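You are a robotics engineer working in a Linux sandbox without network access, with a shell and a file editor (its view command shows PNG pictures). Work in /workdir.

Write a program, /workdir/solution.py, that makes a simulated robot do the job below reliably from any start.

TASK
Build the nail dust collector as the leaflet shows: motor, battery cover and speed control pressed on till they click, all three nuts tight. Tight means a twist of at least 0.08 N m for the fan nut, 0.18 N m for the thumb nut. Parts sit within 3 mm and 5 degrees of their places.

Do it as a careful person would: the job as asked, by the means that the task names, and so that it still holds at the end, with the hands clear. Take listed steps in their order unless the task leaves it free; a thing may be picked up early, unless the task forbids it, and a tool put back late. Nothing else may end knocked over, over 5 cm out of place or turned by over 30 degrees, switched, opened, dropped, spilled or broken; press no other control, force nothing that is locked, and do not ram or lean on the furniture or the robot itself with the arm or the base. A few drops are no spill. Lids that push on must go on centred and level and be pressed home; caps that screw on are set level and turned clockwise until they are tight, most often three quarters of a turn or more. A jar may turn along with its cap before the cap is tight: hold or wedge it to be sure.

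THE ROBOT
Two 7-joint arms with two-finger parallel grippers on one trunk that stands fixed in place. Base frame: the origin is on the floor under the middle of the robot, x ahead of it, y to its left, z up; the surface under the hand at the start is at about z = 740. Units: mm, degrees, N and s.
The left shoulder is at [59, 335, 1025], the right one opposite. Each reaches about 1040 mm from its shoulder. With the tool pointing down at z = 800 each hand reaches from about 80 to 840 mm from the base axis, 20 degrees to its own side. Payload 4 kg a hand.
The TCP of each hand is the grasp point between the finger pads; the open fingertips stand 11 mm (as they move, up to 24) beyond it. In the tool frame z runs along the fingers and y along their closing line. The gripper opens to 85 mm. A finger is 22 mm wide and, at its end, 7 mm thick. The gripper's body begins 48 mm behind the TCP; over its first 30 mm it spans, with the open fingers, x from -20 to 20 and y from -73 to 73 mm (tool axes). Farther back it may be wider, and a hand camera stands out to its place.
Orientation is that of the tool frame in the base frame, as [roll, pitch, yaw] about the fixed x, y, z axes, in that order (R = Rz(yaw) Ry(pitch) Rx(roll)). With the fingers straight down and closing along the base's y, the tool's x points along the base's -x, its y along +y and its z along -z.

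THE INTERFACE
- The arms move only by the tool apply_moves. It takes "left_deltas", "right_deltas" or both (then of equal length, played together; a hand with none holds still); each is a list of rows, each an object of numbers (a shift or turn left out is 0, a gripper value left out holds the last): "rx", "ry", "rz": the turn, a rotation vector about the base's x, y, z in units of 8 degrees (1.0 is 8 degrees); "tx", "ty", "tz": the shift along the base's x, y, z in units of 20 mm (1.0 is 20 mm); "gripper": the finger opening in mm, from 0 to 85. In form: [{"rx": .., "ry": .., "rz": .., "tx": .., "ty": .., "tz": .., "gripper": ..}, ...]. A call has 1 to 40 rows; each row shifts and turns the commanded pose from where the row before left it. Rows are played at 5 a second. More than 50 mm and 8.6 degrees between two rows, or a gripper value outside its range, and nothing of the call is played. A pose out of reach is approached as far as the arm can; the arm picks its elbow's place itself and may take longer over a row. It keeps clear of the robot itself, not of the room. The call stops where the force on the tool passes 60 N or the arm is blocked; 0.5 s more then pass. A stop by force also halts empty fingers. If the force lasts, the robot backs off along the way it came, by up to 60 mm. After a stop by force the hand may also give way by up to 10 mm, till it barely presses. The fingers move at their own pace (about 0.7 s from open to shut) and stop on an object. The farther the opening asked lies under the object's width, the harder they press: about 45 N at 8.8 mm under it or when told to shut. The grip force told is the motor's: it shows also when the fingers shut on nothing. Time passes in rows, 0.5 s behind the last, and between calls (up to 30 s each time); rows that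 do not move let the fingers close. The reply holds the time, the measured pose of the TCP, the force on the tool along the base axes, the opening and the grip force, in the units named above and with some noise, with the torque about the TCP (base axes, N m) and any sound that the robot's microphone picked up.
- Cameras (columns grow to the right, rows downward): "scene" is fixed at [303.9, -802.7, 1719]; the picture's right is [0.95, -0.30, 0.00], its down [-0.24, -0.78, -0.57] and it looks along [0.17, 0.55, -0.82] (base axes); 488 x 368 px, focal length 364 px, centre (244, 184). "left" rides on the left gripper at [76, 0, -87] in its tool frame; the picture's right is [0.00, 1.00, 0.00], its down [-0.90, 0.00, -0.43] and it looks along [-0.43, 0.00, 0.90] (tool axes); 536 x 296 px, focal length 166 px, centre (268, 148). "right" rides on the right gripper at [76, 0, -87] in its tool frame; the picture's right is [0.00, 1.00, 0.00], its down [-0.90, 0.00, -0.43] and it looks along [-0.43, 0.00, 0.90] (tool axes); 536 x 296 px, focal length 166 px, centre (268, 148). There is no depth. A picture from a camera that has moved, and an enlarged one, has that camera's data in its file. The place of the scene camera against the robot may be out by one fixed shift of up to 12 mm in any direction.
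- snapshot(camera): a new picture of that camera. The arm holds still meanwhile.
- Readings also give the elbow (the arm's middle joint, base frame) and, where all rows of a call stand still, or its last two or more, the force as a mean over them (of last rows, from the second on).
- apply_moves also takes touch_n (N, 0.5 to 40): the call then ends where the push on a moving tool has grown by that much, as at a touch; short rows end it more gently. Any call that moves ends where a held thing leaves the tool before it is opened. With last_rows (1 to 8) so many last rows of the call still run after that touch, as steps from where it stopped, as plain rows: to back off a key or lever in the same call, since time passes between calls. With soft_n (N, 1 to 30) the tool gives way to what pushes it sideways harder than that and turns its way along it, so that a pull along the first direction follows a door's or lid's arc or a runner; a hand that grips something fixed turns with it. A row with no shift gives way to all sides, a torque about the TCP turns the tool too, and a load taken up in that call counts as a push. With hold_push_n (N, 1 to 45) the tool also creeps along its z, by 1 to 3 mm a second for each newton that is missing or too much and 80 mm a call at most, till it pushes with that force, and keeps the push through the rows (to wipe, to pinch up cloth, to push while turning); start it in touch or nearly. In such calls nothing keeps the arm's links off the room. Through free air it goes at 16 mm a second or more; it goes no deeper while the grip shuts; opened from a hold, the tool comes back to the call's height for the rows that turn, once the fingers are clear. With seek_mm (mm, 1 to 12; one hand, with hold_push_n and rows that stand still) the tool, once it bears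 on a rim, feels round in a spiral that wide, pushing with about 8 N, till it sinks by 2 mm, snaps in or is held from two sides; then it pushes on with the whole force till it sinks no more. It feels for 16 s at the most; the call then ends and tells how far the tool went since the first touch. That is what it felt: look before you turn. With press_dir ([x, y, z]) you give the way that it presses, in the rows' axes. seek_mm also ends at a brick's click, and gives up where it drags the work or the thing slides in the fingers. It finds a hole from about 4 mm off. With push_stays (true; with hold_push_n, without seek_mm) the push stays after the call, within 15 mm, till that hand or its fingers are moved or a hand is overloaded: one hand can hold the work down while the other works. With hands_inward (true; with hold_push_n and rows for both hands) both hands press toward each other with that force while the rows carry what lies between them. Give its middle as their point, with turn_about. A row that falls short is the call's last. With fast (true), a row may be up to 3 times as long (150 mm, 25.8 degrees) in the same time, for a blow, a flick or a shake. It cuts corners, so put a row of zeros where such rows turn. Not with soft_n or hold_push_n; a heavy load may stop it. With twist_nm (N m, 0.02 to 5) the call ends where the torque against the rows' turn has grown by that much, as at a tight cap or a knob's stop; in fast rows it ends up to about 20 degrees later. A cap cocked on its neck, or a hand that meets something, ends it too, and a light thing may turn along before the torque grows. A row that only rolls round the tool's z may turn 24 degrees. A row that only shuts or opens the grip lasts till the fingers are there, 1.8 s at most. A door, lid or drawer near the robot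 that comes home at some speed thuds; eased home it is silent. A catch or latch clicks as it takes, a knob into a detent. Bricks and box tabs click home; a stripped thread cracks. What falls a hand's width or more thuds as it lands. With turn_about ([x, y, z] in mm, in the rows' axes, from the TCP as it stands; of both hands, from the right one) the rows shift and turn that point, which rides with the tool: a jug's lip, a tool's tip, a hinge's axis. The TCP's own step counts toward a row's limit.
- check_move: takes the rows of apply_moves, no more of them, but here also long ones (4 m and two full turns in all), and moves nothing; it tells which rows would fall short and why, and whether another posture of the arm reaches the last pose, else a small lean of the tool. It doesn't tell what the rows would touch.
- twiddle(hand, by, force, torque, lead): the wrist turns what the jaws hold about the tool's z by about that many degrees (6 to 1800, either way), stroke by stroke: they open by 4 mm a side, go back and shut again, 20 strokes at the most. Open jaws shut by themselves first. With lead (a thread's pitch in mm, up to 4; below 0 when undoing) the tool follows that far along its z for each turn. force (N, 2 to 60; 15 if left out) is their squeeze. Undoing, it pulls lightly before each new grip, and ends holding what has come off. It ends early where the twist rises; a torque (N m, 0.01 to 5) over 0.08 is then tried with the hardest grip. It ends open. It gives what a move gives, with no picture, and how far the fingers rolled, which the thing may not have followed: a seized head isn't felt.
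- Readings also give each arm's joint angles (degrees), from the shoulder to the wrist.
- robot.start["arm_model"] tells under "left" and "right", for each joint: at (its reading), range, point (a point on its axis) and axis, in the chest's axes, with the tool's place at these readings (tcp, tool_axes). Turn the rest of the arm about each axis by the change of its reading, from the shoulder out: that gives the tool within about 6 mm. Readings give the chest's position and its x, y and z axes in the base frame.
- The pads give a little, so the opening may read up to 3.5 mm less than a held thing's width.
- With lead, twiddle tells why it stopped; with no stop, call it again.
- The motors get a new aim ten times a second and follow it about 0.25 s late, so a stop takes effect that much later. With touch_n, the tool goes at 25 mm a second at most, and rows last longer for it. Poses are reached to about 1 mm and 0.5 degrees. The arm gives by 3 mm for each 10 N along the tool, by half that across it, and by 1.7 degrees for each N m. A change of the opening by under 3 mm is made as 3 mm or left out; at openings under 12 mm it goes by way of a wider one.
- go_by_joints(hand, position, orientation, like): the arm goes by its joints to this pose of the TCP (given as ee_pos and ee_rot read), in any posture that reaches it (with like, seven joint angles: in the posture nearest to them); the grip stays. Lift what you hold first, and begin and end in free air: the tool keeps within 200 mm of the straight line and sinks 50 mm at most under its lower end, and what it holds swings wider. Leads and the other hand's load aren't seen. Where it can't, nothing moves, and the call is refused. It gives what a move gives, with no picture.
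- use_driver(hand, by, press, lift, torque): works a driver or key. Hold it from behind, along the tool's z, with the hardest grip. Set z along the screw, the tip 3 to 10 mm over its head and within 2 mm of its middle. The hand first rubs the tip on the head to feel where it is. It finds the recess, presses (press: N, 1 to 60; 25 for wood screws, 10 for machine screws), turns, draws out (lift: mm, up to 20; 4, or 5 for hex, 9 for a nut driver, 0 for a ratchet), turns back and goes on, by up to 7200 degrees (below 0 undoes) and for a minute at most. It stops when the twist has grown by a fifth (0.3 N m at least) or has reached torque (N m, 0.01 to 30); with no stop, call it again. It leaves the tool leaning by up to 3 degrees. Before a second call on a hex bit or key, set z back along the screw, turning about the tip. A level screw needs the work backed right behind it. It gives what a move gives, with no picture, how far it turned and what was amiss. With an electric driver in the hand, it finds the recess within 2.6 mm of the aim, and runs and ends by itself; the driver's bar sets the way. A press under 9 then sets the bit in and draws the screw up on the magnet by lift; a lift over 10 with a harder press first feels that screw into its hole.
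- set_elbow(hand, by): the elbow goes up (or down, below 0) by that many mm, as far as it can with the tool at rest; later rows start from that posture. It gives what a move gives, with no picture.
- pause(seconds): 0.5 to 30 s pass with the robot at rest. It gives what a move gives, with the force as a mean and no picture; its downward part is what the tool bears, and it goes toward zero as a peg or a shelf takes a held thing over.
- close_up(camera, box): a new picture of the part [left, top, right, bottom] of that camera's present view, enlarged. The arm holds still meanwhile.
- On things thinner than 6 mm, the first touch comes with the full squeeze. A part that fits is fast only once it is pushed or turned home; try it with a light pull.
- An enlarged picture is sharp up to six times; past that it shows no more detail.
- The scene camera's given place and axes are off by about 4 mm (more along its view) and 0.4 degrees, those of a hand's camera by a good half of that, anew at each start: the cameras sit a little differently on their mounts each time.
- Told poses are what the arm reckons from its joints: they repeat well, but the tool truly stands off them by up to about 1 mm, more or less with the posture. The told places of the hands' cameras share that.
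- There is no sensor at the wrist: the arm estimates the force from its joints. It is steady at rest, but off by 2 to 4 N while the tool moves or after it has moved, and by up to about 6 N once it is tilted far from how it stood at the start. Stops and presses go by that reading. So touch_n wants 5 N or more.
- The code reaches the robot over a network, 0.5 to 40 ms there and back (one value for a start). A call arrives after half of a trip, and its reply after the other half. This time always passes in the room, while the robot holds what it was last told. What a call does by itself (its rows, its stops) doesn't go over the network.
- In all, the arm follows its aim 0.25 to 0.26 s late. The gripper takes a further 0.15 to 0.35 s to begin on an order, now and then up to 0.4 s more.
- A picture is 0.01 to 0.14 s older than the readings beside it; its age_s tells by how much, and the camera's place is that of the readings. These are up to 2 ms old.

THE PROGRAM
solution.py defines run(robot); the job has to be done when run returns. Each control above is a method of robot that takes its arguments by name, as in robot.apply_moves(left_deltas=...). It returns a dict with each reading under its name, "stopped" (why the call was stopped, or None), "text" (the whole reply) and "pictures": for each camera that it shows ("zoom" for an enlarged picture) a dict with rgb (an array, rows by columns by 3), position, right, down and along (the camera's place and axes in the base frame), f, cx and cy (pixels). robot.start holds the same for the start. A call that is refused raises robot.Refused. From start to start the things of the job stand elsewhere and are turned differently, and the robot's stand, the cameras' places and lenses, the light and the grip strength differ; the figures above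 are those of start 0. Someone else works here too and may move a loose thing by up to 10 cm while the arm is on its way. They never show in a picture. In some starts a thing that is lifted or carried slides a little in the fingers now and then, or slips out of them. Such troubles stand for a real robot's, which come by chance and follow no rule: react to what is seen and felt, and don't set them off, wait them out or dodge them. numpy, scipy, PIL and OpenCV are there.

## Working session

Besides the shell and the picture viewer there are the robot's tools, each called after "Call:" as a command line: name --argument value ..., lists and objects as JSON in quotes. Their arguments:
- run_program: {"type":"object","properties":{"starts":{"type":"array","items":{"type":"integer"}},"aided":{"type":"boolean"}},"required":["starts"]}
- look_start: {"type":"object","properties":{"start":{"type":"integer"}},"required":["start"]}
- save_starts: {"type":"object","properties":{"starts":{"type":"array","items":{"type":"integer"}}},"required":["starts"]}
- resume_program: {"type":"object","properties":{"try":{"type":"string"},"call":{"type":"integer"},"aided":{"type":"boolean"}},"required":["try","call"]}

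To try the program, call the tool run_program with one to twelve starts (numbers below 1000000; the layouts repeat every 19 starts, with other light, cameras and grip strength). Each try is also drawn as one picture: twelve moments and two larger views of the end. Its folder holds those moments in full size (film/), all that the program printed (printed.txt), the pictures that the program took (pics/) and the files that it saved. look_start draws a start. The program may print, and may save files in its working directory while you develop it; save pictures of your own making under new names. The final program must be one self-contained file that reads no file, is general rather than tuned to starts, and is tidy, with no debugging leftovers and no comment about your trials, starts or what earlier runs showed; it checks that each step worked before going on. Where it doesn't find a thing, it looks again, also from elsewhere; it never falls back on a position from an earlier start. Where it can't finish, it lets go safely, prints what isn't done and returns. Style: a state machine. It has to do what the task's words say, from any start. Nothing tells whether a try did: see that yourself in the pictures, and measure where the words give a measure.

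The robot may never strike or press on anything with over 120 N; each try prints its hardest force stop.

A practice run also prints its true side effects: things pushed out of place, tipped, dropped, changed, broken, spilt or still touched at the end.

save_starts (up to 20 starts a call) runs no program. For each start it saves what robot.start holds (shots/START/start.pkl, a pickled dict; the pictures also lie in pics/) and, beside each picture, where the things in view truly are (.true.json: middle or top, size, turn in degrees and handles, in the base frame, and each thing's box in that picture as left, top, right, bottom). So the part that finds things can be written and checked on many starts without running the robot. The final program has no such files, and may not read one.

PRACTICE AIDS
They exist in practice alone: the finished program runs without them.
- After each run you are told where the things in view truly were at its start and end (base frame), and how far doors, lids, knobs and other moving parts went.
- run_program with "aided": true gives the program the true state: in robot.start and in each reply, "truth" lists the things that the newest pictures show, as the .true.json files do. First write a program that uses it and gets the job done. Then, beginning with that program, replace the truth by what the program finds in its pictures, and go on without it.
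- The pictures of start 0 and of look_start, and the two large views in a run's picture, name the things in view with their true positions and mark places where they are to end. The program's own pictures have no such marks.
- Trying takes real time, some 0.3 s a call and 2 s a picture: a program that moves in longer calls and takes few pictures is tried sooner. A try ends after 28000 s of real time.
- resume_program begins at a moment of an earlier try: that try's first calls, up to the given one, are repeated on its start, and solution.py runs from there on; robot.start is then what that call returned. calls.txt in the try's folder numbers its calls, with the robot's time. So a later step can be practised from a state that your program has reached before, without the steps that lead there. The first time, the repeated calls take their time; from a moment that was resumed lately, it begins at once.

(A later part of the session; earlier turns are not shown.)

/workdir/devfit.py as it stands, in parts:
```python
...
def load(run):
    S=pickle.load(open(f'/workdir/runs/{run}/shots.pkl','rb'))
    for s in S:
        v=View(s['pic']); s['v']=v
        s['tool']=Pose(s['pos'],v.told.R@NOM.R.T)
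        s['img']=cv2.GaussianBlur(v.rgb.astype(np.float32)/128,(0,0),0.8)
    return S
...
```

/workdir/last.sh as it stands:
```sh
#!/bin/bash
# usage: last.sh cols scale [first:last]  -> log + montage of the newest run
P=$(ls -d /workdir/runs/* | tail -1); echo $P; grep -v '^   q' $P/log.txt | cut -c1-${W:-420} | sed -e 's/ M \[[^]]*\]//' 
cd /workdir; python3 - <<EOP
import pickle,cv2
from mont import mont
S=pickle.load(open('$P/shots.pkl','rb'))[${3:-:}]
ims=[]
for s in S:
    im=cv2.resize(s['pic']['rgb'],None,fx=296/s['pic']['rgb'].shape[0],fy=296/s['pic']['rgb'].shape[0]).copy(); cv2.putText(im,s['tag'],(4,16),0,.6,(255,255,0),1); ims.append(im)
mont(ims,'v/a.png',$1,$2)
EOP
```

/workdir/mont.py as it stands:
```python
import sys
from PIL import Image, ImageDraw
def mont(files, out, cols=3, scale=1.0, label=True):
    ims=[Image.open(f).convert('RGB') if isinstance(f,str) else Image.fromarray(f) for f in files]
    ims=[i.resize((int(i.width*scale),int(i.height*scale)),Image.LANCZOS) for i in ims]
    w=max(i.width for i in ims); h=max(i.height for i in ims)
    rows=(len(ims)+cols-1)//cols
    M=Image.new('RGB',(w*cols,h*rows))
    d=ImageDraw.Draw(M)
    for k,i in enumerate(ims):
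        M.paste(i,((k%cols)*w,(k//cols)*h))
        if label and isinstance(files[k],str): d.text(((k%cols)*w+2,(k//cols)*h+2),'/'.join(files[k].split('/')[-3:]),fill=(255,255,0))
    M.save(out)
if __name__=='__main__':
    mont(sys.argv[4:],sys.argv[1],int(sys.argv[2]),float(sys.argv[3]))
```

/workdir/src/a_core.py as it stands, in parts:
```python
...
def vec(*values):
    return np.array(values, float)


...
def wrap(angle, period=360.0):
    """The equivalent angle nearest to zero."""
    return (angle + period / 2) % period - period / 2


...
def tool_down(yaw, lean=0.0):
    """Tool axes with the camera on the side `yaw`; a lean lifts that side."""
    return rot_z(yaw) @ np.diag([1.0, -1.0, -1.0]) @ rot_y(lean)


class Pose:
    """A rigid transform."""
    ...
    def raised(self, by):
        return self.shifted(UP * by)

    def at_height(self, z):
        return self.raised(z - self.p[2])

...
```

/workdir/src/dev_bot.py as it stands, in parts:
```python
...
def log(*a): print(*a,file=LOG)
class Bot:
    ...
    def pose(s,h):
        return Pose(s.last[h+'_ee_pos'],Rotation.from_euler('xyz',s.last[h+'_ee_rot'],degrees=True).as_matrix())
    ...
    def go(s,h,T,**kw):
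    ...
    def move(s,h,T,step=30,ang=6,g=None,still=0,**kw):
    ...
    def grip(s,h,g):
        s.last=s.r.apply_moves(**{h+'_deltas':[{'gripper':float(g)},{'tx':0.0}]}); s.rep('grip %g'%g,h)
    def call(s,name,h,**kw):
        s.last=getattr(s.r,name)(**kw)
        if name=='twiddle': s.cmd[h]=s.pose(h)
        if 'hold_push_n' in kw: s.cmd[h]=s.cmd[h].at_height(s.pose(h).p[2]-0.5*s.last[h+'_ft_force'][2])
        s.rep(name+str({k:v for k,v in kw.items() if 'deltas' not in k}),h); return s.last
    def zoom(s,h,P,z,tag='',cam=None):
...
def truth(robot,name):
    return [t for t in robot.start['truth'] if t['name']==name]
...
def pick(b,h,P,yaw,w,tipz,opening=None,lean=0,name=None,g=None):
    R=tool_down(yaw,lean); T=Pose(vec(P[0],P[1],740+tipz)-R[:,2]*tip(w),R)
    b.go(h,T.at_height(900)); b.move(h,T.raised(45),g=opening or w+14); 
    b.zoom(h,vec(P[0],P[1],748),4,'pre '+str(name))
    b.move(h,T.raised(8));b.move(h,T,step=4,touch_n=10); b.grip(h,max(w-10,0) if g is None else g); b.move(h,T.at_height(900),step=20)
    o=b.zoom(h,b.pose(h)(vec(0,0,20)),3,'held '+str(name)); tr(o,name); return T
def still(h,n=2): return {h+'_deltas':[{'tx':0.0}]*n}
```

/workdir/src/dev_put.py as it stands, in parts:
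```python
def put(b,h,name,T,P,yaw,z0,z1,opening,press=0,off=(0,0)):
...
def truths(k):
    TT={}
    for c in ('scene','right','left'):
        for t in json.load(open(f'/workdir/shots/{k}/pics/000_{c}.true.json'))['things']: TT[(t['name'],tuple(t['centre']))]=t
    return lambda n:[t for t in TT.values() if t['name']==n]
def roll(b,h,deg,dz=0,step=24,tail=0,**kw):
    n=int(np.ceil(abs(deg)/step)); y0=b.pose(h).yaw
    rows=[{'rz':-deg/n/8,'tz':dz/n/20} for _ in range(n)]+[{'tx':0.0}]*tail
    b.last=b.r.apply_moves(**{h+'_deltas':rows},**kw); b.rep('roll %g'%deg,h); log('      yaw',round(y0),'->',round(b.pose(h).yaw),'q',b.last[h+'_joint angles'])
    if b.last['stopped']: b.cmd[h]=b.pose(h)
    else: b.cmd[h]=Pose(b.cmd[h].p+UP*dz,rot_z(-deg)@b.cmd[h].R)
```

```bash
cd /workdir && ./last.sh 4 0.45 | grep -v "fan motor\|housing" | cut -c1-200
```

```text
/workdir/runs/012_start2
go l t84/3 [410.2 208.5 900.1] e[0.2 0.5 0.1] F 1.3 -1.2 0.6 Mz 0.08 w 39.6 0.0
move l t86/5 [410.  207.5 810.1] e[ 0.  -0.5  0.1] F -0.6 -0.1 0.7 Mz 0.09 w 39.6 0.0
move l t87/7 [410.1 207.8 773.2] e[ 0.1 -0.2  0.2] F 0.1 -0.6 0.9 Mz 0.15 w 39.6 0.1
move l t88/7 [410.1 207.7 764.5] e[ 0.1 -0.3 -0.5] F 0.1 0.2 0.9 Mz 0.27 w 39.6 0.1
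grip 16 l t89/9 [410.1 207.9 765.6]  F -0.3 -0.1 0.7 Mz 0.19 w 25.2 43.6
move l t91/12 [409.6 208.5 900.5] e[-0.4  0.5  0.5] F 0.3 -0.1 0.3 Mz 0.02 w 25.2 43.8
   truth ('fan nut', [410.0, 208.0, 881.0], -77.0, 0, [875.0, 887.0])
az -29.742012635275714
go l t101/26 [490.   84.  919.9] e[-0.2 -0.3 -0.1] F -0.8 0.2 -0.2 Mz 0.05 w 25.2 43.3
move l t103/28 [489.9  84.8 820.6] e[-0.3  0.5 -0.4] F 0.0 0.0 0.7 Mz 0.18 w 25.2 43.5
move l t104/31 [490.3  84.4 812.8] e[0.1 0.1 6.8] F -0.5 -0.7 0.4 Mz 0.02 w 25.2 43.2 stopped in row 4 (left hand): TOUCH
roll 120 l t107/38 [490.1  84.8 812.6]  F -1.2 0.0 -0.6 Mz 0.14 w 25.2 42.6
      yaw 90 -> -30 q [-0.1, 53.4, -53.2, 93.3, 48.9, 59.3, -39.3]
roll 120 l t110/44 [490.7  84.8 812.2]  F 0.3 1.1 3.2 Mz 0.1 w 24.8 42.3
      yaw -30 -> -150 q [-7.7, 69.2, -78.7, 93.3, 69.5, 77.9, 68.6]
   truth ('fan nut', [490.0, 85.0, 793.0], -134.0, 0, [787.0, 798.0])
   truth ('fan wheel', [491.0, 85.0, 773.0], 53.0, 0, [764.0, 781.0])
grip 33 l t111/46 [490.   84.6 812.1]  F -0.1 0.2 0.5 Mz 0.16 w 32.8 0.1
roll -240 l t115/49 [490.4  84.5 812.1]  F -0.5 -0.3 1.0 Mz -0.02 w 32.8 0.1
      yaw -150 -> 90 q [61.1, 50.7, 54.4, 95.9, -47.2, 59.1, -81.0]
grip 22 l t116/51 [490.3  84.5 812.2]  F -0.9 -0.3 1.0 Mz -0.03 w 26.0 20.6
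roll 120 l t119/57 [490.2  84.9 811.8]  F -1.1 1.1 0.5 Mz 0.02 w 26.0 19.7
      yaw 90 -> -30 q [12.3, 44.4, -28.3, 93.8, 26.4, 48.5, -21.7]
roll 120 l t121/63 [490.4  84.9 811.1]  F 2.1 1.6 3.1 Mz 0.1 w 26.0 20.4
      yaw -30 -> -150 q [-4.3, 59.8, -64.6, 93.4, 58.8, 66.5, 74.2]
   truth ('fan nut', [490.0, 85.0, 792.0], -14.0, 0, [786.0, 798.0])
   truth ('fan wheel', [490.0, 85.0, 773.0], 53.0, 0, [764.0, 781.0])
grip 33 l t123/65 [490.   84.6 810.3]  F 0.8 -1.0 0.8 Mz 0.08 w 33.2 0.1
roll -240 l t127/68 [490.   84.  810.9]  F -0.3 -0.4 0.2 Mz 0.05 w 33.2 0.1
      yaw -150 -> 90 q [63.5, 53.3, 59.5, 96.0, -51.2, 62.1, -78.0]
grip 22 l t128/70 [490.3  84.1 811. ]  F -0.1 -0.5 0.3 Mz 0.06 w 25.2 19.3
roll 120 l t130/75 [489.9  85.  810.3]  F -1.8 1.7 1.2 Mz 0.09 w 24.8 18.3
      yaw 90 -> -30 q [15.4, 43.4, -23.1, 94.0, 21.9, 47.3, -17.8]
roll 120 l t133/81 [490.7  84.8 810.3]  F 1.9 0.2 2.0 Mz 0.07 w 24.8 18.1
      yaw -30 -> -150 q [-4.4, 60.2, -64.9, 93.1, 58.9, 66.8, 74.2]
   truth ('fan nut', [491.0, 85.0, 791.0], 103.0, 0, [785.0, 797.0])
   truth ('fan wheel', [491.0, 84.0, 773.0], 53.0, 0, [764.0, 781.0])
grip 33 l t134/83 [490.3  84.6 809.9]  F -0.5 -0.9 -0.1 Mz 0.06 w 32.8 0.0
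roll -240 l t138/86 [490.4  84.8 809.8]  F 0.0 -1.0 0.0 Mz 0.02 w 32.8 0.1
      yaw -150 -> 90 q [63.1, 53.0, 58.8, 96.4, -51.3, 61.3, -77.8]
grip 22 l t139/89 [490.4  84.8 809.9]  F -0.5 -0.4 0.2 Mz 0.0 w 25.2 19.6
roll 120 l t142/97 [490.   85.  809.5]  F -1.6 0.6 1.0 Mz 0.06 w 24.4 19.7
      yaw 90 -> -30 q [15.2, 43.7, -23.2, 93.7, 21.6, 47.6, -17.7]
roll 120 l t145/103 [491.   84.8 809.3]  F 2.4 0.2 0.8 Mz 0.16 w 24.0 20.1
      yaw -30 -> -150 q [-5.2, 62.1, -67.8, 93.3, 61.6, 68.9, 72.4]
   truth ('fan nut', [490.0, 84.0, 791.0], -128.0, 0, [785.0, 796.0])
   truth ('fan wheel', [490.0, 84.0, 773.0], 53.0, 0, [764.0, 781.0])
grip 33 l t146/105 [490.   84.5 809.4]  F -0.1 -0.4 0.5 Mz 0.06 w 33.6 0.1
roll -240 l t150/110 [490.4  84.  809. ]  F 0.0 -0.8 0.6 Mz 0.04 w 33.6 0.0
      yaw -150 -> 90 q [63.0, 53.1, 58.5, 96.2, -51.0, 61.3, -78.1]
grip 22 l t151/111 [490.2  84.  808.9]  F -0.2 -1.3 0.9 Mz 0.06 w 25.6 19.9
roll 120 l t154/116 [490.   84.4 808.3]  F -1.9 0.5 -0.3 Mz -0.02 w 25.6 19.5
      yaw 90 -> -30 q [15.3, 43.6, -23.2, 94.0, 22.1, 47.0, -18.2]
roll 120 l t156/122 [490.5  84.6 808.1]  F -2.0 0.8 0.3 Mz 0.07 w 25.6 19.4
      yaw -30 -> -150 q [-5.3, 62.8, -68.5, 93.1, 62.1, 69.7, 72.4]
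   truth ('fan nut', [490.0, 85.0, 790.0], -7.0, 0, [784.0, 796.0])
   truth ('fan wheel', [490.0, 85.0, 773.0], 53.0, 0, [764.0, 781.0])
grip 33 l t158/123 [490.5  84.6 808.1]  F -0.5 -0.8 0.1 Mz 0.05 w 32.8 0.1
roll -240 l t161/126 [490.3  84.2 807.5]  F -0.6 -0.8 0.4 Mz 0.18 w 32.8 0.2
      yaw -150 -> 90 q [62.7, 52.9, 58.0, 96.3, -50.9, 60.9, -78.2]
grip 22 l t163/128 [489.9  84.3 807.6]  F -0.5 -0.7 0.8 Mz 0.15 w 25.6 20.3
roll 120 l t165/133 [489.4  85.1 807.1]  F -4.4 0.8 -0.3 Mz 0.07 w 25.6 19.6
      yaw 90 -> -30 q [14.8, 43.9, -24.2, 94.2, 23.3, 47.0, -18.8]
roll 120 l t168/138 [490.9  84.8 807. ]  F 1.6 0.3 0.7 Mz 0.02 w 25.6 19.6
      yaw -30 -> -150 q [-5.6, 63.0, -68.7, 93.2, 62.4, 69.5, 72.4]
   truth ('fan nut', [491.0, 84.0, 789.0], 112.0, 0, [784.0, 795.0])
   truth ('fan wheel', [491.0, 84.0, 773.0], 53.0, 0, [764.0, 781.0])
grip 33 l t169/142 [490.2  84.4 807. ]  F 0.1 -1.6 0.9 Mz 0.02 w 32.8 0.2
roll -240 l t173/147 [490.2  84.4 806.6]  F 0.2 -1.2 -0.1 Mz 0.07 w 32.8 0.0
      yaw -150 -> 90 q [62.5, 52.9, 57.7, 96.3, -50.8, 60.7, -78.3]
grip 22 l t175/149 [490.4  84.5 806.6]  F 0.1 -0.6 -0.3 Mz 0.05 w 24.0 19.6
roll 120 l t177/154 [490.6  84.6 806.4]  F -0.6 -1.0 1.8 Mz -0.13 w 24.0 19.1
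      yaw 90 -> -30 q [14.5, 44.0, -24.3, 94.2, 23.0, 46.7, -18.9]
roll 120 l t180/162 [490.1  85.  806.1]  F -0.4 1.4 0.0 Mz 0.08 w 24.0 19.7
      yaw -30 -> -150 q [-4.9, 62.3, -67.4, 93.3, 61.6, 68.8, 72.6]
   truth ('fan nut', [490.0, 85.0, 789.0], -127.0, 0, [783.0, 794.0])
   truth ('fan wheel', [490.0, 85.0, 773.0], 53.0, 0, [764.0, 781.0])
grip 33 l t181/165 [490.4  84.2 806.1]  F -0.6 -0.5 0.4 Mz 0.07 w 33.6 0.1
roll -240 l t185/168 [490.1  84.6 805.5]  F -1.6 -0.8 0.6 Mz 0.06 w 33.6 0.1
      yaw -150 -> 90 q [64.4, 55.2, 62.0, 96.6, -54.4, 63.3, -75.7]
grip 22 l t186/170 [490.   84.6 805.6]  F -1.4 -1.3 0.4 Mz 0.06 w 25.6 19.9
roll 120 l t188/176 [489.5  85.2 805. ]  F -3.5 -0.4 -0.3 Mz 0.1 w 25.6 19.3
      yaw 90 -> -30 q [17.2, 43.3, -20.1, 94.4, 19.5, 45.9, -15.6]
roll 120 l t191/182 [490.4  84.7 804.9]  F -0.9 0.3 -1.0 Mz -0.04 w 25.6 18.6
      yaw -30 -> -150 q [-4.5, 61.2, -65.4, 93.5, 60.2, 66.9, 73.5]
   truth ('fan nut', [490.0, 84.0, 788.0], -6.0, 0, [782.0, 794.0])
   truth ('fan wheel', [490.0, 84.0, 773.0], 52.0, 0, [764.0, 781.0])
grip 33 l t192/184 [490.4  84.7 805. ]  F -0.5 -0.2 -0.9 Mz -0.02 w 32.8 0.0
roll -240 l t196/187 [490.2  84.4 805. ]  F -0.8 -0.9 -0.1 Mz 0.02 w 32.8 0.1
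      yaw -150 -> 90 q [64.1, 54.9, 61.4, 96.6, -54.1, 62.9, -75.9]
grip 22 l t198/189 [489.5  84.3 805.1]  F -3.8 -1.1 1.1 Mz 0.0 w 25.6 20.6
roll 120 l t200/195 [489.6  84.2 805. ]  F -3.2 -0.5 2.6 Mz -0.03 w 25.6 19.6
      yaw 90 -> -30 q [17.1, 43.4, -20.4, 94.3, 19.9, 45.9, -16.4]
roll 120 l t202/201 [489.7  84.2 804.9]  F -1.5 -0.1 2.5 Mz 0.12 w 25.6 19.7
      yaw -30 -> -150 q [-4.6, 61.5, -65.9, 93.5, 60.6, 67.4, 73.0]
   truth ('fan nut', [490.0, 84.0, 787.0], 113.0, 0, [782.0, 793.0])
   truth ('fan wheel', [491.0, 85.0, 773.0], 2.0, 0, [764.0, 781.0])
grip 33 l t204/204 [490.2  84.1 803.4]  F 0.1 -0.8 0.7 Mz 0.09 w 32.8 0.0
roll -240 l t208/207 [490.1  83.7 803.4]  F -0.9 0.1 0.6 Mz 0.16 w 32.8 0.0
      yaw -150 -> 90 q [63.8, 54.8, 60.6, 96.3, -53.2, 62.5, -76.7]
grip 22 l t209/209 [490.   83.8 805.2]  F -2.2 1.0 4.4 Mz -0.05 w 24.0 20.3
roll 120 l t212/214 [491.1  84.  804.7]  F -1.1 0.6 4.4 Mz 0.14 w 25.2 20.9
      yaw 90 -> -30 q [16.5, 43.5, -21.3, 94.5, 20.7, 45.6, -17.2]
roll 120 l t214/219 [490.4  84.2 804.8]  F -2.9 1.3 4.1 Mz 0.05 w 26.0 23.4
      yaw -30 -> -150 q [-5.4, 62.7, -67.9, 93.5, 62.0, 68.6, 72.4]
   truth ('fan nut', [490.0, 84.0, 787.0], 81.0, 0, [781.0, 793.0])
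   truth ('fan wheel', [490.0, 85.0, 773.0], -17.0, 0, [764.0, 781.0])
grip 33 l t216/221 [490.5  84.2 804.9]  F -1.0 -1.1 0.7 Mz 0.0 w 32.8 0.1
roll -240 l t220/224 [490.1  84.5 802.1]  F -0.4 -0.7 1.1 Mz 0.16 w 32.8 0.1
      yaw -150 -> 90 q [64.6, 56.0, 62.7, 96.5, -55.2, 63.8, -75.3]
grip 22 l t221/226 [490.6  84.1 804.5]  F -1.1 -0.5 4.9 Mz -0.02 w 25.6 20.2
roll 120 l t224/230 [491.8  83.5 804.9]  F -1.4 0.9 6.0 Mz 0.13 w 25.2 20.6
      yaw 90 -> -30 q [18.2, 43.0, -18.3, 94.5, 17.8, 45.0, -14.7]
roll 120 l t226/235 [489.3  83.4 805.2]  F -3.2 -0.2 4.9 Mz 0.13 w 25.6 20.9
      yaw -30 -> -150 q [-4.7, 61.5, -65.9, 93.5, 60.4, 67.0, 73.3]
   truth ('fan nut', [491.0, 84.0, 787.0], 63.0, 0, [781.0, 793.0])
   truth ('fan wheel', [492.0, 85.0, 773.0], -46.0, 0, [764.0, 781.0])
grip 33 l t228/238 [489.3  83.3 805.3]  F -0.3 -0.9 -0.7 Mz 0.08 w 33.6 0.1
roll -240 l t232/241 [490.6  83.9 801.6]  F 0.0 -0.8 0.5 Mz -0.01 w 33.6 0.1
      yaw -150 -> 90 q [63.8, 55.0, 60.6, 96.3, -53.5, 62.4, -76.6]
grip 22 l t234/243 [490.6  83.9 802.1]  F 1.0 -2.8 0.4 Mz -0.01 w 31.2 50.3
roll 120 l t236/247 [490.4  84.3 802.1]  F -0.9 -0.5 3.4 Mz 0.12 w 31.2 49.9
      yaw 90 -> -30 q [16.7, 43.8, -21.0, 94.4, 20.4, 45.6, -16.9]
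roll 120 l t238/251 [490.8  84.5 802.3]  F 1.3 -0.7 4.4 Mz 0.04 w 31.2 50.6
      yaw -30 -> -150 q [-5.5, 63.7, -68.9, 93.6, 63.5, 69.5, 71.4]
   truth ('fan nut', [491.0, 84.0, 787.0], 63.0, 0, [781.0, 793.0])
   truth ('fan wheel', [489.0, 84.0, 773.0], 75.0, 0, [764.0, 781.0])
grip 33 l t240/252 [489.9  84.2 800.3]  F -0.6 -0.9 0.3 Mz 0.16 w 33.6 0.0
roll -240 l t244/255 [490.3  84.1 800.8]  F -1.3 -0.9 0.3 Mz -0.02 w 33.6 0.0
      yaw -150 -> 90 q [63.4, 54.6, 59.7, 96.5, -53.2, 61.7, -76.7]
grip 22 l t246/257 [490.3  84.1 800.9]  F -1.3 -1.0 0.4 Mz -0.01 w 30.0 50.9
```

```bash
cd /workdir && grep "fan motor\|housing\|fan nut" runs/012_start2/log.txt | tail -15; sed -n 112,134p runs/012_start2/calls.txt; ls runs/012_start2; python3 -c "
import json;d=json.load(open('shots/2/pics/000_scene.true.json'));print(d.keys());print([t for t in d['things'] if 'nut' in t['name'] or 'motor' in t['name']])"
```

```text
   truth ('fan nut', [490.0, 84.0, 788.0], -6.0, 0, [782.0, 794.0])
   truth ('fan motor', [490.0, 84.0, 768.0], 127.0, 0, [746.0, 790.0])
   truth ('collector housing', [465.0, 49.0, 788.0], -90.0, 0, [740.0, 837.0])
   truth ('fan nut', [490.0, 84.0, 787.0], 113.0, 0, [782.0, 793.0])
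   truth ('fan motor', [490.0, 84.0, 768.0], 124.0, 0, [746.0, 790.0])
   truth ('collector housing', [465.0, 49.0, 788.0], -90.0, 0, [740.0, 837.0])
   truth ('fan nut', [490.0, 84.0, 787.0], 81.0, 0, [781.0, 793.0])
   truth ('fan motor', [490.0, 84.0, 768.0], 105.0, 0, [746.0, 790.0])
   truth ('collector housing', [465.0, 49.0, 788.0], -90.0, 0, [740.0, 837.0])
   truth ('fan nut', [491.0, 84.0, 787.0], 63.0, 0, [781.0, 793.0])
   truth ('fan motor', [491.0, 84.0, 768.0], 87.0, 0, [746.0, 790.0])
   truth ('collector housing', [465.0, 49.0, 788.0], -90.0, 0, [740.0, 837.0])
   truth ('fan nut', [491.0, 84.0, 787.0], 63.0, 0, [781.0, 793.0])
   truth ('fan motor', [491.0, 84.0, 768.0], 87.0, 0, [746.0, 790.0])
   truth ('collector housing', [465.0, 49.0, 788.0], -90.0, 0, [740.0, 837.0])
112 202.5 s apply_moves
113 202.5 s close_up
114 203.8 s apply_moves
115 207.8 s apply_moves
116 209.3 s apply_moves
117 211.6 s apply_moves
118 214.2 s apply_moves
119 214.2 s close_up
120 215.8 s apply_moves
121 219.7 s apply_moves
122 221.2 s apply_moves
123 223.5 s apply_moves
124 226.1 s apply_moves
125 226.1 s close_up
126 227.7 s apply_moves
127 231.7 s apply_moves
128 233.6 s apply_moves
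129 235.8 s apply_moves
130 238.5 s apply_moves
131 238.5 s close_up
132 239.9 s apply_moves
133 243.8 s apply_moves
134 245.7 s apply_moves
calls.txt
film
film.png
log.txt
pics
printed.txt
shots.pkl
solution.py
dict_keys(['time_s', 'things'])
[{'name': 'fan motor', 'centre': [454.0, 439.0, 758.0], 'size': [36.0, 36.0, 44.0], 'yaw': 15.0, 'tilt': 90, 'foot_top_z': [740.0, 776.0], 'box': [109, 152, 123, 169]}, {'name': 'fan nut', 'centre': [410.0, 208.0, 746.0], 'size': [26.0, 26.0, 12.0], 'yaw': -77.0, 'tilt': 0, 'foot_top_z': [740.0, 751.0], 'box': [185, 195, 194, 204]}, {'name': 'thumb nut', 'centre': [288.0, 124.0, 746.0], 'size': [26.0, 26.0, 12.0], 'yaw': -83.0, 'tilt': 0, 'foot_top_z': [740.0, 752.0], 'box': [199, 246, 209, 255]}, {'name': 'thumb nut', 'centre': [304.0, 37.0, 746.0], 'size': [26.0, 26.0, 12.0], 'yaw': -141.0, 'tilt': 0, 'foot_top_z': [740.0, 752.0]}]
```

```bash
cd /workdir && cat > t1.py <<'EOF'
def run(robot):
    b=Bot(robot); truth=truths(2)
    H=vec(490.2,84.3,740); h='left'
    b.cmd[h]=b.cmd[h].at_height(805.6)
    def rest(n=4):
        v=[robot.pause(seconds=0.5)[h+'_wrist_torque'][2] for _ in range(n)]
        v2=robot.pause(seconds=3)
        log('    Mz rest',v,v2[h+'_wrist_torque'],v2[h+'_ft_force'],v2[h+'_ee_rot'])
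    def yaws():
        o=b.zoom(h,H+vec(0,0,45),4,'nut on'); d={t['name']:t['yaw'] for t in o['truth']}
        log('    nut',d['fan nut'],'motor',d['fan motor'],'rel',wrap(d['fan nut']-d['fan motor']),'fan',d['fan wheel'],'housing',d['collector housing'])
    rest(8)
    roll(b,h,170,-0.4,tail=2); rest(); yaws()
    for i in range(12):
        roll(b,h,10,0,tail=2); rest(); yaws()
    b.grip(h,15); rest()
    for i in range(3):
        roll(b,h,5,0,tail=2); rest(); yaws()
    b.grip(h,33); rest(); yaws()
EOF
cat src/a_core.py src/dev_bot.py src/dev_put.py t1.py > solution.py
```

```text
(no output)
```

Call:
resume_program --try "012_start2" --call 116 --aided true

```text
start 2: the program ran to its end; ended at 379 s after 134 calls; force stops 0; side effects: none; picture: runs/013_start2/film.png
truly, at the start (base frame, mm): fan wheel middle [317.0, 454.0, 748.0], turned 98.0 degrees; battery middle [618.0, 143.0, 772.0], turned 164.0 degrees; battery middle [490.0, -115.0, 772.0], turned -91.0 degrees; battery middle [614.0, -171.0, 772.0], turned 54.0 degrees; pleated filter middle [368.0, -154.0, 752.0], turned -103.0 degrees; pleated filter middle [325.0, -284.0, 752.0], turned -110.0 degrees; top grille middle [585.0, 348.0, 748.0], turned 89.0 degrees; wrist pad middle [550.0, -374.0, 755.0], turned 118.0 degrees; fan motor middle [454.0, 439.0, 758.0], turned 15.0 degrees; fan nut middle [410.0, 208.0, 746.0], turned -77.0 degrees; battery cover middle [430.0, -384.0, 756.0], turned -89.0 degrees; speed control middle [263.0, -38.0, 748.0], turned 142.0 degrees; thumb nut middle [288.0, 124.0, 746.0], turned -83.0 degrees; thumb nut middle [304.0, 37.0, 746.0], turned -141.0 degrees; collector housing middle [465.0, 49.0, 788.0], turned -90.0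 degrees; battery rack middle [555.0, -160.0, 751.0], turned -90.0 degrees
truly, at the end (base frame, mm): fan wheel middle [491.0, 85.0, 773.0], turned -66.0 degrees; battery middle [618.0, 143.0, 772.0], turned 164.0 degrees; battery middle [490.0, -115.0, 772.0], turned -91.0 degrees; battery middle [614.0, -171.0, 772.0], turned 54.0 degrees; pleated filter middle [368.0, -154.0, 752.0], turned -103.0 degrees; pleated filter middle [325.0, -284.0, 752.0], turned -110.0 degrees; top grille middle [585.0, 348.0, 748.0], turned 89.0 degrees; wrist pad middle [550.0, -374.0, 755.0], turned 118.0 degrees; fan motor middle [491.0, 84.0, 768.0], turned 68.0 degrees; fan nut middle [491.0, 84.0, 787.0], turned 45.0 degrees; battery cover middle [430.0, -384.0, 756.0], turned -89.0 degrees; speed control middle [263.0, -38.0, 748.0], turned 142.0 degrees; thumb nut middle [288.0, 124.0, 746.0], turned -83.0 degrees; thumb nut middle [304.0, 37.0, 746.0], turned -141.0 degrees; collector housing middle [465.0, 49.0, 788.0], turned -90.0 degrees; battery rack middle [555.0, -160.0, 751.0], turned -90.0 degrees
```

```bash
cd /workdir && ./last.sh 4 0.45 | grep -v " q \[" | cut -c1-200
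```

```text
/workdir/runs/013_start2
    Mz rest [-0.05, -0.05, -0.04, -0.04, -0.04, -0.03, -0.04, -0.04] [-0.09, -0.12, -0.04] [-2.2, 1.0, 4.4] [-180.0, 0.0, 90.3]
roll 170 l t224/177 [490.5  83.1 804.8]  F -1.7 -0.3 3.2 Mz 0.03 w 25.2 20.8
    Mz rest [0.03, 0.03, 0.03, 0.03] [0.02, -0.06, 0.02] [-1.6, -0.4, 3.2] [-179.7, -0.2, -79.8]
    nut 88.0 motor 111.0 rel -23.0 fan -13.0 housing -90.0
roll 10 l t233/190 [490.   82.  804.8]  F -0.8 -2.9 3.6 Mz 0.16 w 26.0 23.0
    Mz rest [0.17, 0.16, 0.17, 0.17] [0.12, -0.22, 0.07] [-3.0, -2.9, 3.6] [180.0, -0.2, -90.0]
    nut 84.0 motor 108.0 rel -24.0 fan -17.0 housing -90.0
roll 10 l t241/208 [489.7  82.1 804.8]  F -2.1 -2.1 4.0 Mz 0.18 w 26.0 23.6
    Mz rest [0.18, 0.18, 0.18, 0.18] [0.09, 0.08, 0.18] [-2.0, -2.2, 4.1] [-180.0, -0.3, -99.8]
    nut 82.0 motor 105.0 rel -23.0 fan -19.0 housing -90.0
roll 10 l t250/222 [489.6  83.  804.7]  F -2.8 -2.1 3.5 Mz 0.19 w 25.6 21.6
    Mz rest [0.14, 0.11, 0.06, 0.06] [0.24, 0.24, 0.07] [-2.2, -1.9, 4.0] [179.8, -0.4, -110.1]
    nut 80.0 motor 104.0 rel -24.0 fan -21.0 housing -90.0
roll 10 l t259/240 [488.9  81.8 805.1]  F -4.5 -1.5 5.1 Mz -0.02 w 24.4 16.6
    Mz rest [-0.01, 0.0, -0.01, 0.01] [0.04, 0.09, 0.0] [-4.3, -1.7, 4.6] [180.0, -0.1, -120.2]
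    nut 81.0 motor 104.0 rel -23.0 fan -21.0 housing -90.0
roll 10 l t267/259 [489.1  83.  805. ]  F -3.2 0.3 5.2 Mz 0.11 w 24.8 18.7
    Mz rest [0.1, 0.11, 0.1, 0.1] [0.16, 0.15, 0.1] [-3.0, 0.2, 5.3] [179.8, -0.3, -130.0]
    nut 77.0 motor 100.0 rel -23.0 fan -26.0 housing -90.0
roll 10 l t276/279 [488.3  82.6 805. ]  F -5.5 -1.4 5.4 Mz 0.16 w 25.6 21.1
    Mz rest [0.15, 0.15, 0.15, 0.15] [0.09, 0.09, 0.16] [-5.2, -1.3, 5.8] [-179.9, -0.4, -139.9]
    nut 73.0 motor 96.0 rel -23.0 fan -31.0 housing -90.0
roll 10 l t285/300 [487.6  82.7 804.9]  F -5.3 -0.2 5.7 Mz 0.02 w 26.0 23.4
    Mz rest [-0.01, 0.02, 0.02, 0.03] [0.21, 0.14, 0.03] [-5.2, -0.2, 5.8] [179.8, 0.0, -150.0]
    nut 70.0 motor 93.0 rel -23.0 fan -35.0 housing -90.0
roll 10 l t293/316 [488.8  83.8 804.8]  F -4.1 0.7 4.9 Mz 0.05 w 26.0 23.7
    Mz rest [0.04, 0.04, 0.04, 0.04] [-0.09, 0.05, 0.04] [-4.1, 0.8, 4.9] [179.8, -0.3, -159.8]
    nut 68.0 motor 91.0 rel -23.0 fan -37.0 housing -90.0
roll 10 l t302/336 [490.5  84.4 804.9]  F -2.4 -0.8 4.6 Mz 0.08 w 25.6 21.9
    Mz rest [0.08, 0.08, 0.06, 0.06] [0.21, -0.21, 0.04] [-2.2, -0.9, 3.8] [179.9, -0.2, -170.0]
    nut 66.0 motor 89.0 rel -23.0 fan -39.0 housing -90.0
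roll 10 l t310/354 [490.7  84.4 804.8]  F -1.1 1.4 4.2 Mz 0.02 w 24.4 16.5
    Mz rest [0.03, 0.01, 0.01, 0.0] [-0.03, 0.03, -0.01] [-1.1, 1.5, 4.3] [180.0, 0.0, 179.9]
    nut 65.0 motor 89.0 rel -24.0 fan -42.0 housing -90.0
roll 10 l t319/374 [490.8  84.3 804.9]  F -1.5 1.2 3.7 Mz 0.09 w 24.8 18.2
    Mz rest [0.08, 0.07, 0.08, 0.08] [0.02, 0.07, 0.1] [-1.4, 1.1, 3.9] [-179.9, 0.1, 170.2]
    nut 61.0 motor 85.0 rel -24.0 fan -46.0 housing -90.0
roll 10 l t328/393 [489.5  84.7 805. ]  F -3.9 1.6 3.8 Mz 0.19 w 25.2 21.2
    Mz rest [0.18, 0.18, 0.18, 0.18] [0.17, 0.3, 0.18] [-3.5, 1.5, 4.1] [-179.8, -0.2, 160.0]
    nut 57.0 motor 80.0 rel -23.0 fan -54.0 housing -90.0
grip 15 l t336/412 [489.6  84.6 805.1]  F -3.8 1.8 5.5 Mz 0.11 w 25.2 49.9
    Mz rest [0.12, 0.14, 0.13, 0.16] [0.12, 0.2, 0.14] [-3.5, 1.6, 4.1] [-179.8, -0.2, 160.2]
roll 5 l t345/430 [489.8  84.6 805.1]  F -1.9 0.8 5.3 Mz 0.11 w 25.2 50.0
    Mz rest [0.1, 0.1, 0.09, 0.09] [0.04, 0.08, 0.1] [-1.8, 0.8, 5.4] [-179.9, 0.1, 155.2]
    nut 53.0 motor 76.0 rel -23.0 fan -58.0 housing -90.0
roll 5 l t354/442 [490.   84.6 805.1]  F -1.7 1.2 4.0 Mz 0.13 w 25.2 50.4
    Mz rest [0.12, 0.13, 0.12, 0.13] [0.05, 0.08, 0.13] [-1.7, 1.3, 4.1] [-179.8, 0.1, 150.4]
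    nut 49.0 motor 72.0 rel -23.0 fan -62.0 housing -90.0
roll 5 l t362/456 [490.1  84.9 805. ]  F -2.3 1.4 4.2 Mz 0.1 w 25.6 51.0
    Mz rest [0.1, 0.1, 0.1, 0.1] [-0.02, -0.02, 0.11] [-2.2, 1.5, 4.2] [-179.8, 0.2, 145.2]
    nut 45.0 motor 68.0 rel -23.0 fan -66.0 housing -90.0
grip 33 l t372/473 [490.1  84.9 805. ]  F -0.6 0.3 0.3 Mz 0.05 w 33.2 0.0
    Mz rest [0.06, 0.05, 0.05, 0.06] [-0.04, -0.09, 0.04] [-0.7, 0.3, 0.4] [-179.8, 0.2, 145.1]
    nut 45.0 motor 68.0 rel -23.0 fan -66.0 housing -90.0
```

```bash
cd /workdir
ls runs/003_start0/pics runs/004_start0/pics | head -80; ls v
```

```text
runs/003_start0/pics:
000_left.json
000_left.png
000_right.json
000_right.png
000_scene.json
000_scene.png
005_right.json
005_right.png
006_zoom.json
006_zoom.png
007_zoom.json
007_zoom.png
009_zoom.json
009_zoom.png
010_zoom.json
010_zoom.png
012_zoom.json
012_zoom.png
013_zoom.json
013_zoom.png
016_right.json
016_right.png
017_zoom.json
017_zoom.png
018_zoom.json
018_zoom.png
019_zoom.json
019_zoom.png
020_zoom.json
020_zoom.png
021_zoom.json
021_zoom.png
022_zoom.json
022_zoom.png
023_zoom.json
023_zoom.png
024_zoom.json
024_zoom.png
025_zoom.json
025_zoom.png

runs/004_start0/pics:
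000_left.json
000_left.png
000_right.json
000_right.png
000_scene.json
000_scene.png
003_zoom.json
003_zoom.png
004_zoom.json
004_zoom.png
007_zoom.json
007_zoom.png
009_zoom.json
009_zoom.png
010_zoom.json
010_zoom.png
014_zoom.json
014_zoom.png
018_zoom.json
018_zoom.png
021_zoom.json
021_zoom.png
025_zoom.json
025_zoom.png
026_zoom.json
026_zoom.png
028_zoom.json
028_zoom.png
032_zoom.json
032_zoom.png
040_zoom.json
040_zoom.png
044_zoom.json
044_zoom.png
047_zoom.json
047_zoom.png
050_zoom.json
a.png
b.png
mount.pkl
```

```bash
cd /workdir && python3 mont.py v/a.png 4 0.62 runs/004_start0/pics/*zoom.png
```

```text
(no output)
```

View /workdir/v/a.png

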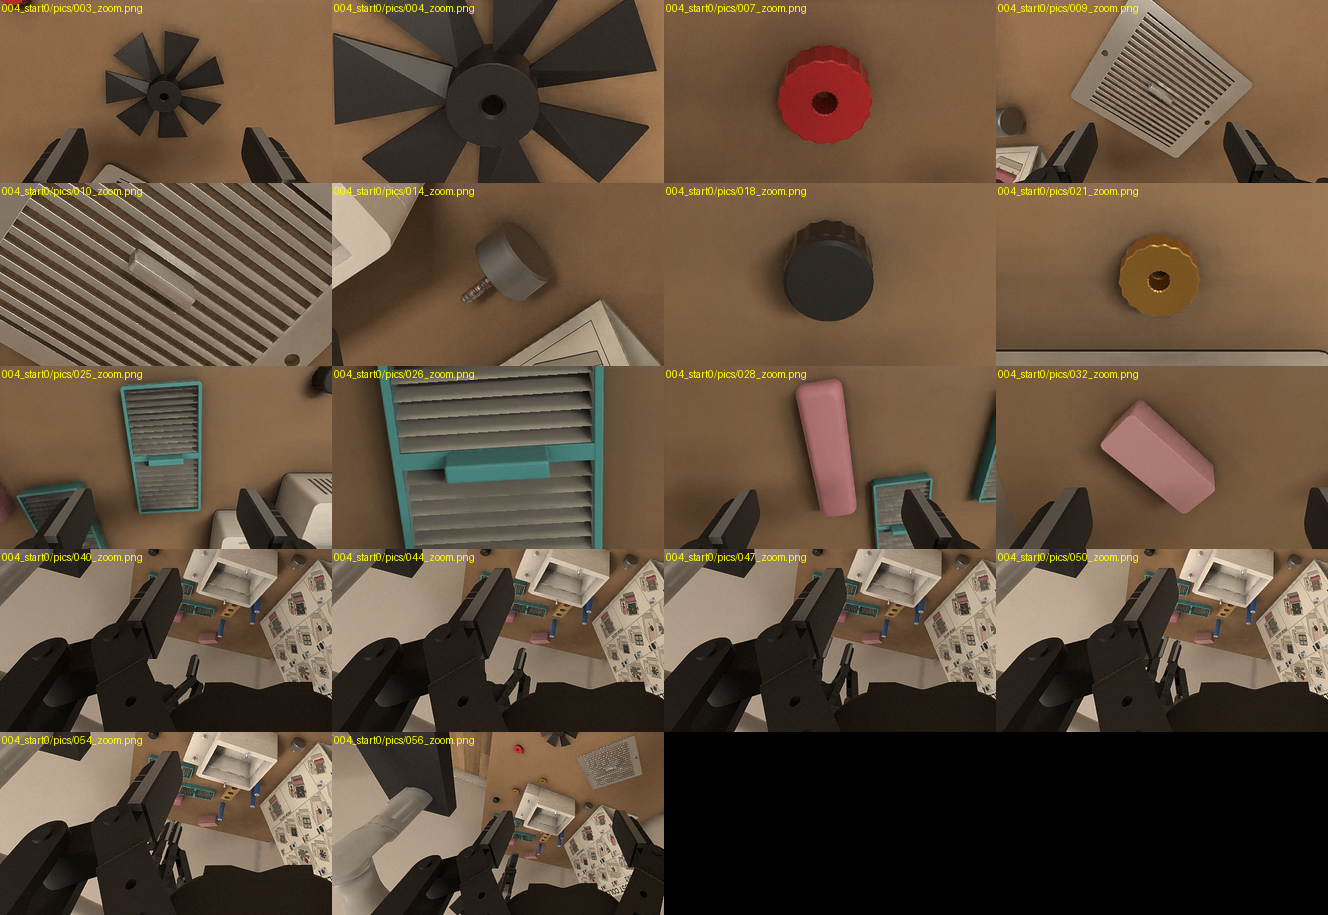

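```bash
cd /workdir && tail -1 runs/013_start2/calls.txt && cat > t1.py <<'EOF'
def run(robot):
    b=Bot(robot); truth=truths(2)
    H=vec(490.3,84.3,740); h='left'
    def yaws():
        o=b.zoom(h,H+vec(0,0,45),4,'nut on'); d={t['name']:t['yaw'] for t in o['truth']}
        log('    nut',d['fan nut'],'motor',d['fan motor'],'rel',wrap(d['fan nut']-d['fan motor']),'fan',d['fan wheel'],'housing',d['collector housing'])
    b.move(h,b.cmd[h].raised(1.5)); roll(b,h,-200,tail=2); b.grip(h,10)
    for f in (8,20):
        b.call('apply_moves',h,**still(h,5),hold_push_n=f)
        roll(b,h,40,step=8,hold_push_n=f); yaws()
    b.call('apply_moves',h,**still(h,6),hold_push_n=3)
    b.grip(h,36); b.cmd[h]=b.pose(h); b.move(h,b.cmd[h].at_height(900))
    b.go(h,Pose((300,450,1000),tool_down(0)))
    h='right'
    for k,t in enumerate(truth('pleated filter')):
        T=pick(b,h,t['centre'],t['yaw']+180,6,15,name='pleated filter',opening=24,g=0)
        put(b,h,'pleated filter',T,H+vec(0,34.6-69.2*k,0),90,88,45,20)
    b.go(h,Pose((300,-450,1000),tool_down(0)))
    h='left'
    t=truth('top grille')[0]
    T=pick(b,h,t['centre'],t['yaw']-180,6,5,name='top grille',opening=24,g=0)
    put(b,h,'top grille',T,H,-90,102,80,20)
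EOF
cat src/a_core.py src/dev_bot.py src/dev_put.py t1.py > solution.py
```

```text
250 379.2 s close_up
```

Call:
resume_program --try "013_start2" --call 250 --aided true

```text
start 2: the program ran to its end; ended at 462 s after 62 calls; force stops 0; side effects: none; picture: runs/014_start2/film.png
truly, at the start (base frame, mm): fan wheel middle [317.0, 454.0, 748.0], turned 98.0 degrees; battery middle [618.0, 143.0, 772.0], turned 164.0 degrees; battery middle [490.0, -115.0, 772.0], turned -91.0 degrees; battery middle [614.0, -171.0, 772.0], turned 54.0 degrees; pleated filter middle [368.0, -154.0, 752.0], turned -103.0 degrees; pleated filter middle [325.0, -284.0, 752.0], turned -110.0 degrees; top grille middle [585.0, 348.0, 748.0], turned 89.0 degrees; wrist pad middle [550.0, -374.0, 755.0], turned 118.0 degrees; fan motor middle [454.0, 439.0, 758.0], turned 15.0 degrees; fan nut middle [410.0, 208.0, 746.0], turned -77.0 degrees; battery cover middle [430.0, -384.0, 756.0], turned -89.0 degrees; speed control middle [263.0, -38.0, 748.0], turned 142.0 degrees; thumb nut middle [288.0, 124.0, 746.0], turned -83.0 degrees; thumb nut middle [304.0, 37.0, 746.0], turned -141.0 degrees; collector housing middle [465.0, 49.0, 788.0], turned -90.0 degrees; battery rack middle [555.0, -160.0, 751.0], turned -90.0 degrees
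truly, at the end (base frame, mm): fan wheel middle [491.0, 85.0, 773.0], turned -93.0 degrees; battery middle [618.0, 143.0, 772.0], turned 164.0 degrees; battery middle [490.0, -115.0, 772.0], turned -91.0 degrees; battery middle [614.0, -171.0, 772.0], turned 54.0 degrees; pleated filter middle [490.0, 119.0, 809.0], turned -90.0 degrees; pleated filter middle [490.0, 50.0, 809.0], turned -90.0 degrees; top grille middle [490.0, 84.0, 831.0], turned 90.0 degrees; wrist pad middle [550.0, -374.0, 755.0], turned 118.0 degrees; fan motor middle [491.0, 84.0, 768.0], turned 45.0 degrees; fan nut middle [491.0, 84.0, 787.0], turned 22.0 degrees; battery cover middle [430.0, -384.0, 756.0], turned -89.0 degrees; speed control middle [263.0, -38.0, 748.0], turned 142.0 degrees; thumb nut middle [288.0, 124.0, 746.0], turned -83.0 degrees; thumb nut middle [304.0, 37.0, 746.0], turned -141.0 degrees; collector housing middle [465.0, 50.0, 788.0], turned -90.0 degrees; battery rack middle [555.0, -160.0, 751.0], turned -90.0 degrees
```

```bash
cd /workdir && ./last.sh 4 0.62 | grep -v " q \[" | cut -c1-230
```

```text
/workdir/runs/014_start2
move l t380/319 [490.3  84.6 804.9] e[ 0.   0.  -1.5] F -0.6 0.3 0.3 Mz 0.05 w 33.2 0.0
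roll -200 l t383/322 [490.4  84.2 804.5]  F -0.6 0.4 0.1 Mz 0.02 w 33.2 0.1
grip 10 l t385/325 [490.6  84.4 805. ]  F 0.2 0.3 2.0 Mz 0.03 w 25.2 51.8
apply_moves{'hold_push_n': 8} l t386/329 [490.6  84.4 805. ]  F -1.4 1.0 7.0 Mz 0.02 w 25.2 52.0
roll 40 l t388/334 [491.1  83.4 804.8]  F 0.2 0.3 8.1 Mz 0.34 w 26.0 52.0
    nut 34.0 motor 58.0 rel -24.0 fan -76.0 housing -90.0
apply_moves{'hold_push_n': 20} l t389/339 [491.2  83.4 804.7]  F -4.1 1.8 20.4 Mz 0.15 w 26.0 51.9
roll 40 l t391/345 [490.3  80.6 804.8]  F -3.4 -3.1 23.1 Mz 0.53 w 24.8 51.9
    nut 23.0 motor 47.0 rel -24.0 fan -91.0 housing -90.0
apply_moves{'hold_push_n': 3} l t393/352 [490.2  80.7 804.8]  F 1.8 -5.7 3.0 Mz 0.19 w 24.4 51.5
grip 36 l t394/356 [490.2  80.6 804.8]  F 0.6 -0.5 0.0 Mz 0.04 w 36.4 0.1
move l t396/357 [489.7  84.  898.7] e[-0.5  3.4 -1.3] F -0.3 -0.4 0.2 Mz 0.02 w 36.4 0.1
go l t400/362 [ 300.   450.3 1000.1] e[0.  0.3 0.1] F -0.5 -1.3 0.2 Mz 0.04 w 36.4 0.1
go r t403/365 [ 367.9 -154.2  899.4] e[-0.1 -0.2 -0.6] F -0.7 -1.0 0.1 Mz -0.01 w 85.2 0.1
move r t404/367 [ 368.  -153.9  824.1] e[0.  0.1 0.1] F -0.3 -0.3 1.3 Mz 0.15 w 24.0 0.2
move r t405/369 [ 368.  -153.9  786.7] e[ 0.   0.1 -0.3] F -0.9 0.0 1.0 Mz 0.08 w 24.0 0.1
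move r t406/370 [ 367.5 -154.   778.9] e[-0.5  0.  -0.1] F -0.5 -1.3 2.1 Mz 0.08 w 24.0 0.1
grip 0 r t408/372 [ 367.5 -154.   778.9]  F -0.6 -1.3 2.1 Mz 0.09 w 6.0 50.6
move r t410/374 [ 368.6 -154.   900.6] e[0.6 0.  0.6] F -0.4 -0.1 -1.1 Mz -0.05 w 6.0 50.4
   truth ('pleated filter', [368.0, -153.0, 874.0], -103.0, 0, [861.0, 886.0]) ('pleated filter', [325.0, -284.0, 752.0], -110.0, 0, [740.0, 765.0])
go r t413/379 [490.3 119.3 919.6] e[ 0.   0.4 -0.4] F -0.1 -1.7 0.4 Mz -0.03 w 6.0 50.5
move r t414/380 [490.2 119.3 867.2] e[-0.1  0.4  0.2] F 0.0 -1.4 1.9 Mz 0.13 w 6.0 49.8
move r t416/383 [490.4 119.3 860.7] e[ 0.1  0.4 39.7] F -0.2 -0.1 1.3 Mz -0.02 w 6.0 50.1 stopped in row 5 (right hand): TOUCH
grip 20 r t417/384 [490.8 118.7 861.4]  F -0.9 0.2 0.2 Mz -0.05 w 20.0 0.1
move r t418/385 [490.  119.2 910.5] e[-0.3  0.3 -0.2] F 1.6 -0.9 0.2 Mz 0.05 w 20.0 0.0
   truth ('pleated filter', [490.0, 119.0, 809.0], -90.0, 0, [796.0, 821.0]) ('pleated filter', [325.0, -284.0, 752.0], -110.0, 0, [740.0, 765.0])
move r t419/387 [490.5 119.4 900.6] e[0.2 0.5 0.6] F -1.7 -0.9 1.4 Mz 0.13 w 20.0 0.0
go r t423/390 [ 325.1 -284.2  900.1] e[ 0.1 -0.2  0.1] F 0.3 0.1 1.4 Mz -0.18 w 20.0 0.1
move r t424/391 [ 324.9 -284.3  823.8] e[-0.1 -0.3 -0.2] F 0.2 -0.6 0.3 Mz -0.08 w 24.0 0.0
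move r t425/393 [ 325.1 -284.1  786.9] e[ 0.1 -0.1 -0.1] F 0.9 0.9 1.0 Mz -0.01 w 24.0 0.0
move r t426/393 [ 324.5 -284.4  778.5] e[-0.5 -0.4 -0.5] F -0.2 -0.4 1.4 Mz 0.13 w 24.0 0.0
grip 0 r t427/395 [ 324.5 -284.4  778.7]  F -0.3 -0.3 1.7 Mz 0.14 w 6.0 50.4
move r t429/397 [ 325.4 -284.1  900.8] e[ 0.4 -0.1  0.8] F -0.5 -0.6 -1.1 Mz -0.17 w 6.0 50.6
   truth ('pleated filter', [490.0, 119.0, 809.0], -90.0, 0, [796.0, 821.0]) ('pleated filter', [325.0, -283.0, 874.0], -110.0, 0, [862.0, 887.0])
go r t432/402 [490.2  49.9 919.3] e[-0.1  0.2 -0.7] F 0.4 -1.6 0.3 Mz -0.03 w 6.0 49.7
move r t434/403 [490.6  49.7 866.8] e[ 0.3  0.  -0.2] F -0.2 0.5 1.3 Mz 0.02 w 6.0 49.9
move r t436/408 [490.3  49.4 834.7] e[ 0.  -0.3 13.7] F -0.8 -0.6 1.7 Mz 0.02 w 6.0 49.7 stopped in row 11 (right hand): TOUCH
grip 20 r t438/409 [490.3  49.4 834.6]  F -0.9 -0.6 1.1 Mz 0.02 w 20.0 0.0
move r t439/410 [490.   49.6 885.3] e[-0.3 -0.1  0.6] F -0.7 0.5 -0.1 Mz -0.31 w 20.0 0.0
   truth ('pleated filter', [490.0, 119.0, 809.0], -90.0, 0, [796.0, 821.0]) ('pleated filter', [490.0, 50.0, 809.0], -90.0, 0, [796.0, 821.0])
move r t439/411 [489.9  49.3 900. ] e[-0.4 -0.4  0. ] F -0.6 -0.2 0.4 Mz 0.01 w 20.0 0.1
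go r t443/414 [ 299.7 -449.8 1000. ] e[-0.3  0.2  0. ] F 1.0 -0.1 1.5 Mz -0.2 w 20.0 0.1
go l t447/417 [585.1 348.1 899.5] e[ 0.1  0.1 -0.5] F -0.6 -0.8 0.0 Mz 0.07 w 36.4 0.1
move l t448/417 [584.9 347.9 813.4] e[-0.1 -0.1 -0.6] F -0.5 -1.2 0.4 Mz 0.07 w 24.4 0.0
move l t449/419 [585.  348.  776.5] e[ 0.   0.  -0.5] F -0.1 -1.5 0.5 Mz 0.21 w 24.4 0.0
move l t450/420 [584.7 347.6 768.7] e[-0.3 -0.4 -0.3] F -0.7 -0.2 0.2 Mz 0.18 w 24.4 0.1
grip 0 l t451/421 [584.8 347.7 768.7]  F -0.9 -0.3 2.4 Mz 0.13 w 6.0 50.6
move l t453/424 [584.6 348.4 900. ] e[-0.4  0.4  0. ] F 0.2 -1.0 -1.0 Mz -0.07 w 6.0 50.7
   truth ('top grille', [585.0, 348.0, 879.0], 89.0, 0, [871.0, 887.0])
go l t456/428 [489.9  83.6 920. ] e[-0.4 -0.7  0. ] F 0.1 -1.9 -0.2 Mz 0.09 w 6.0 50.8
move l t457/429 [490.  84. 871.] e[-0.3 -0.3  0. ] F -0.1 -0.7 -1.0 Mz 0.14 w 6.0 51.1
move l t459/434 [491.1  83.8 851.7] e[ 0.8 -0.5  5.7] F 0.1 -0.8 3.3 Mz 0.24 w 6.0 50.6 stopped in row 7 (left hand): TOUCH
grip 20 l t460/436 [489.8  84.6 851.6]  F -0.1 -0.8 1.4 Mz 0.09 w 20.0 0.0
move l t461/437 [490.5  84.4 901.9] e[0.2 0.1 0.2] F 0.1 -0.4 0.6 Mz 0.08 w 20.0 0.1
   truth ('top grille', [490.0, 84.0, 831.0], 90.0, 0, [823.0, 839.0])
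move l t462/438 [490.7  84.3 899.6] e[ 0.4  0.  -0.4] F 0.5 -1.7 1.0 Mz 0.12 w 20.0 0.1
```

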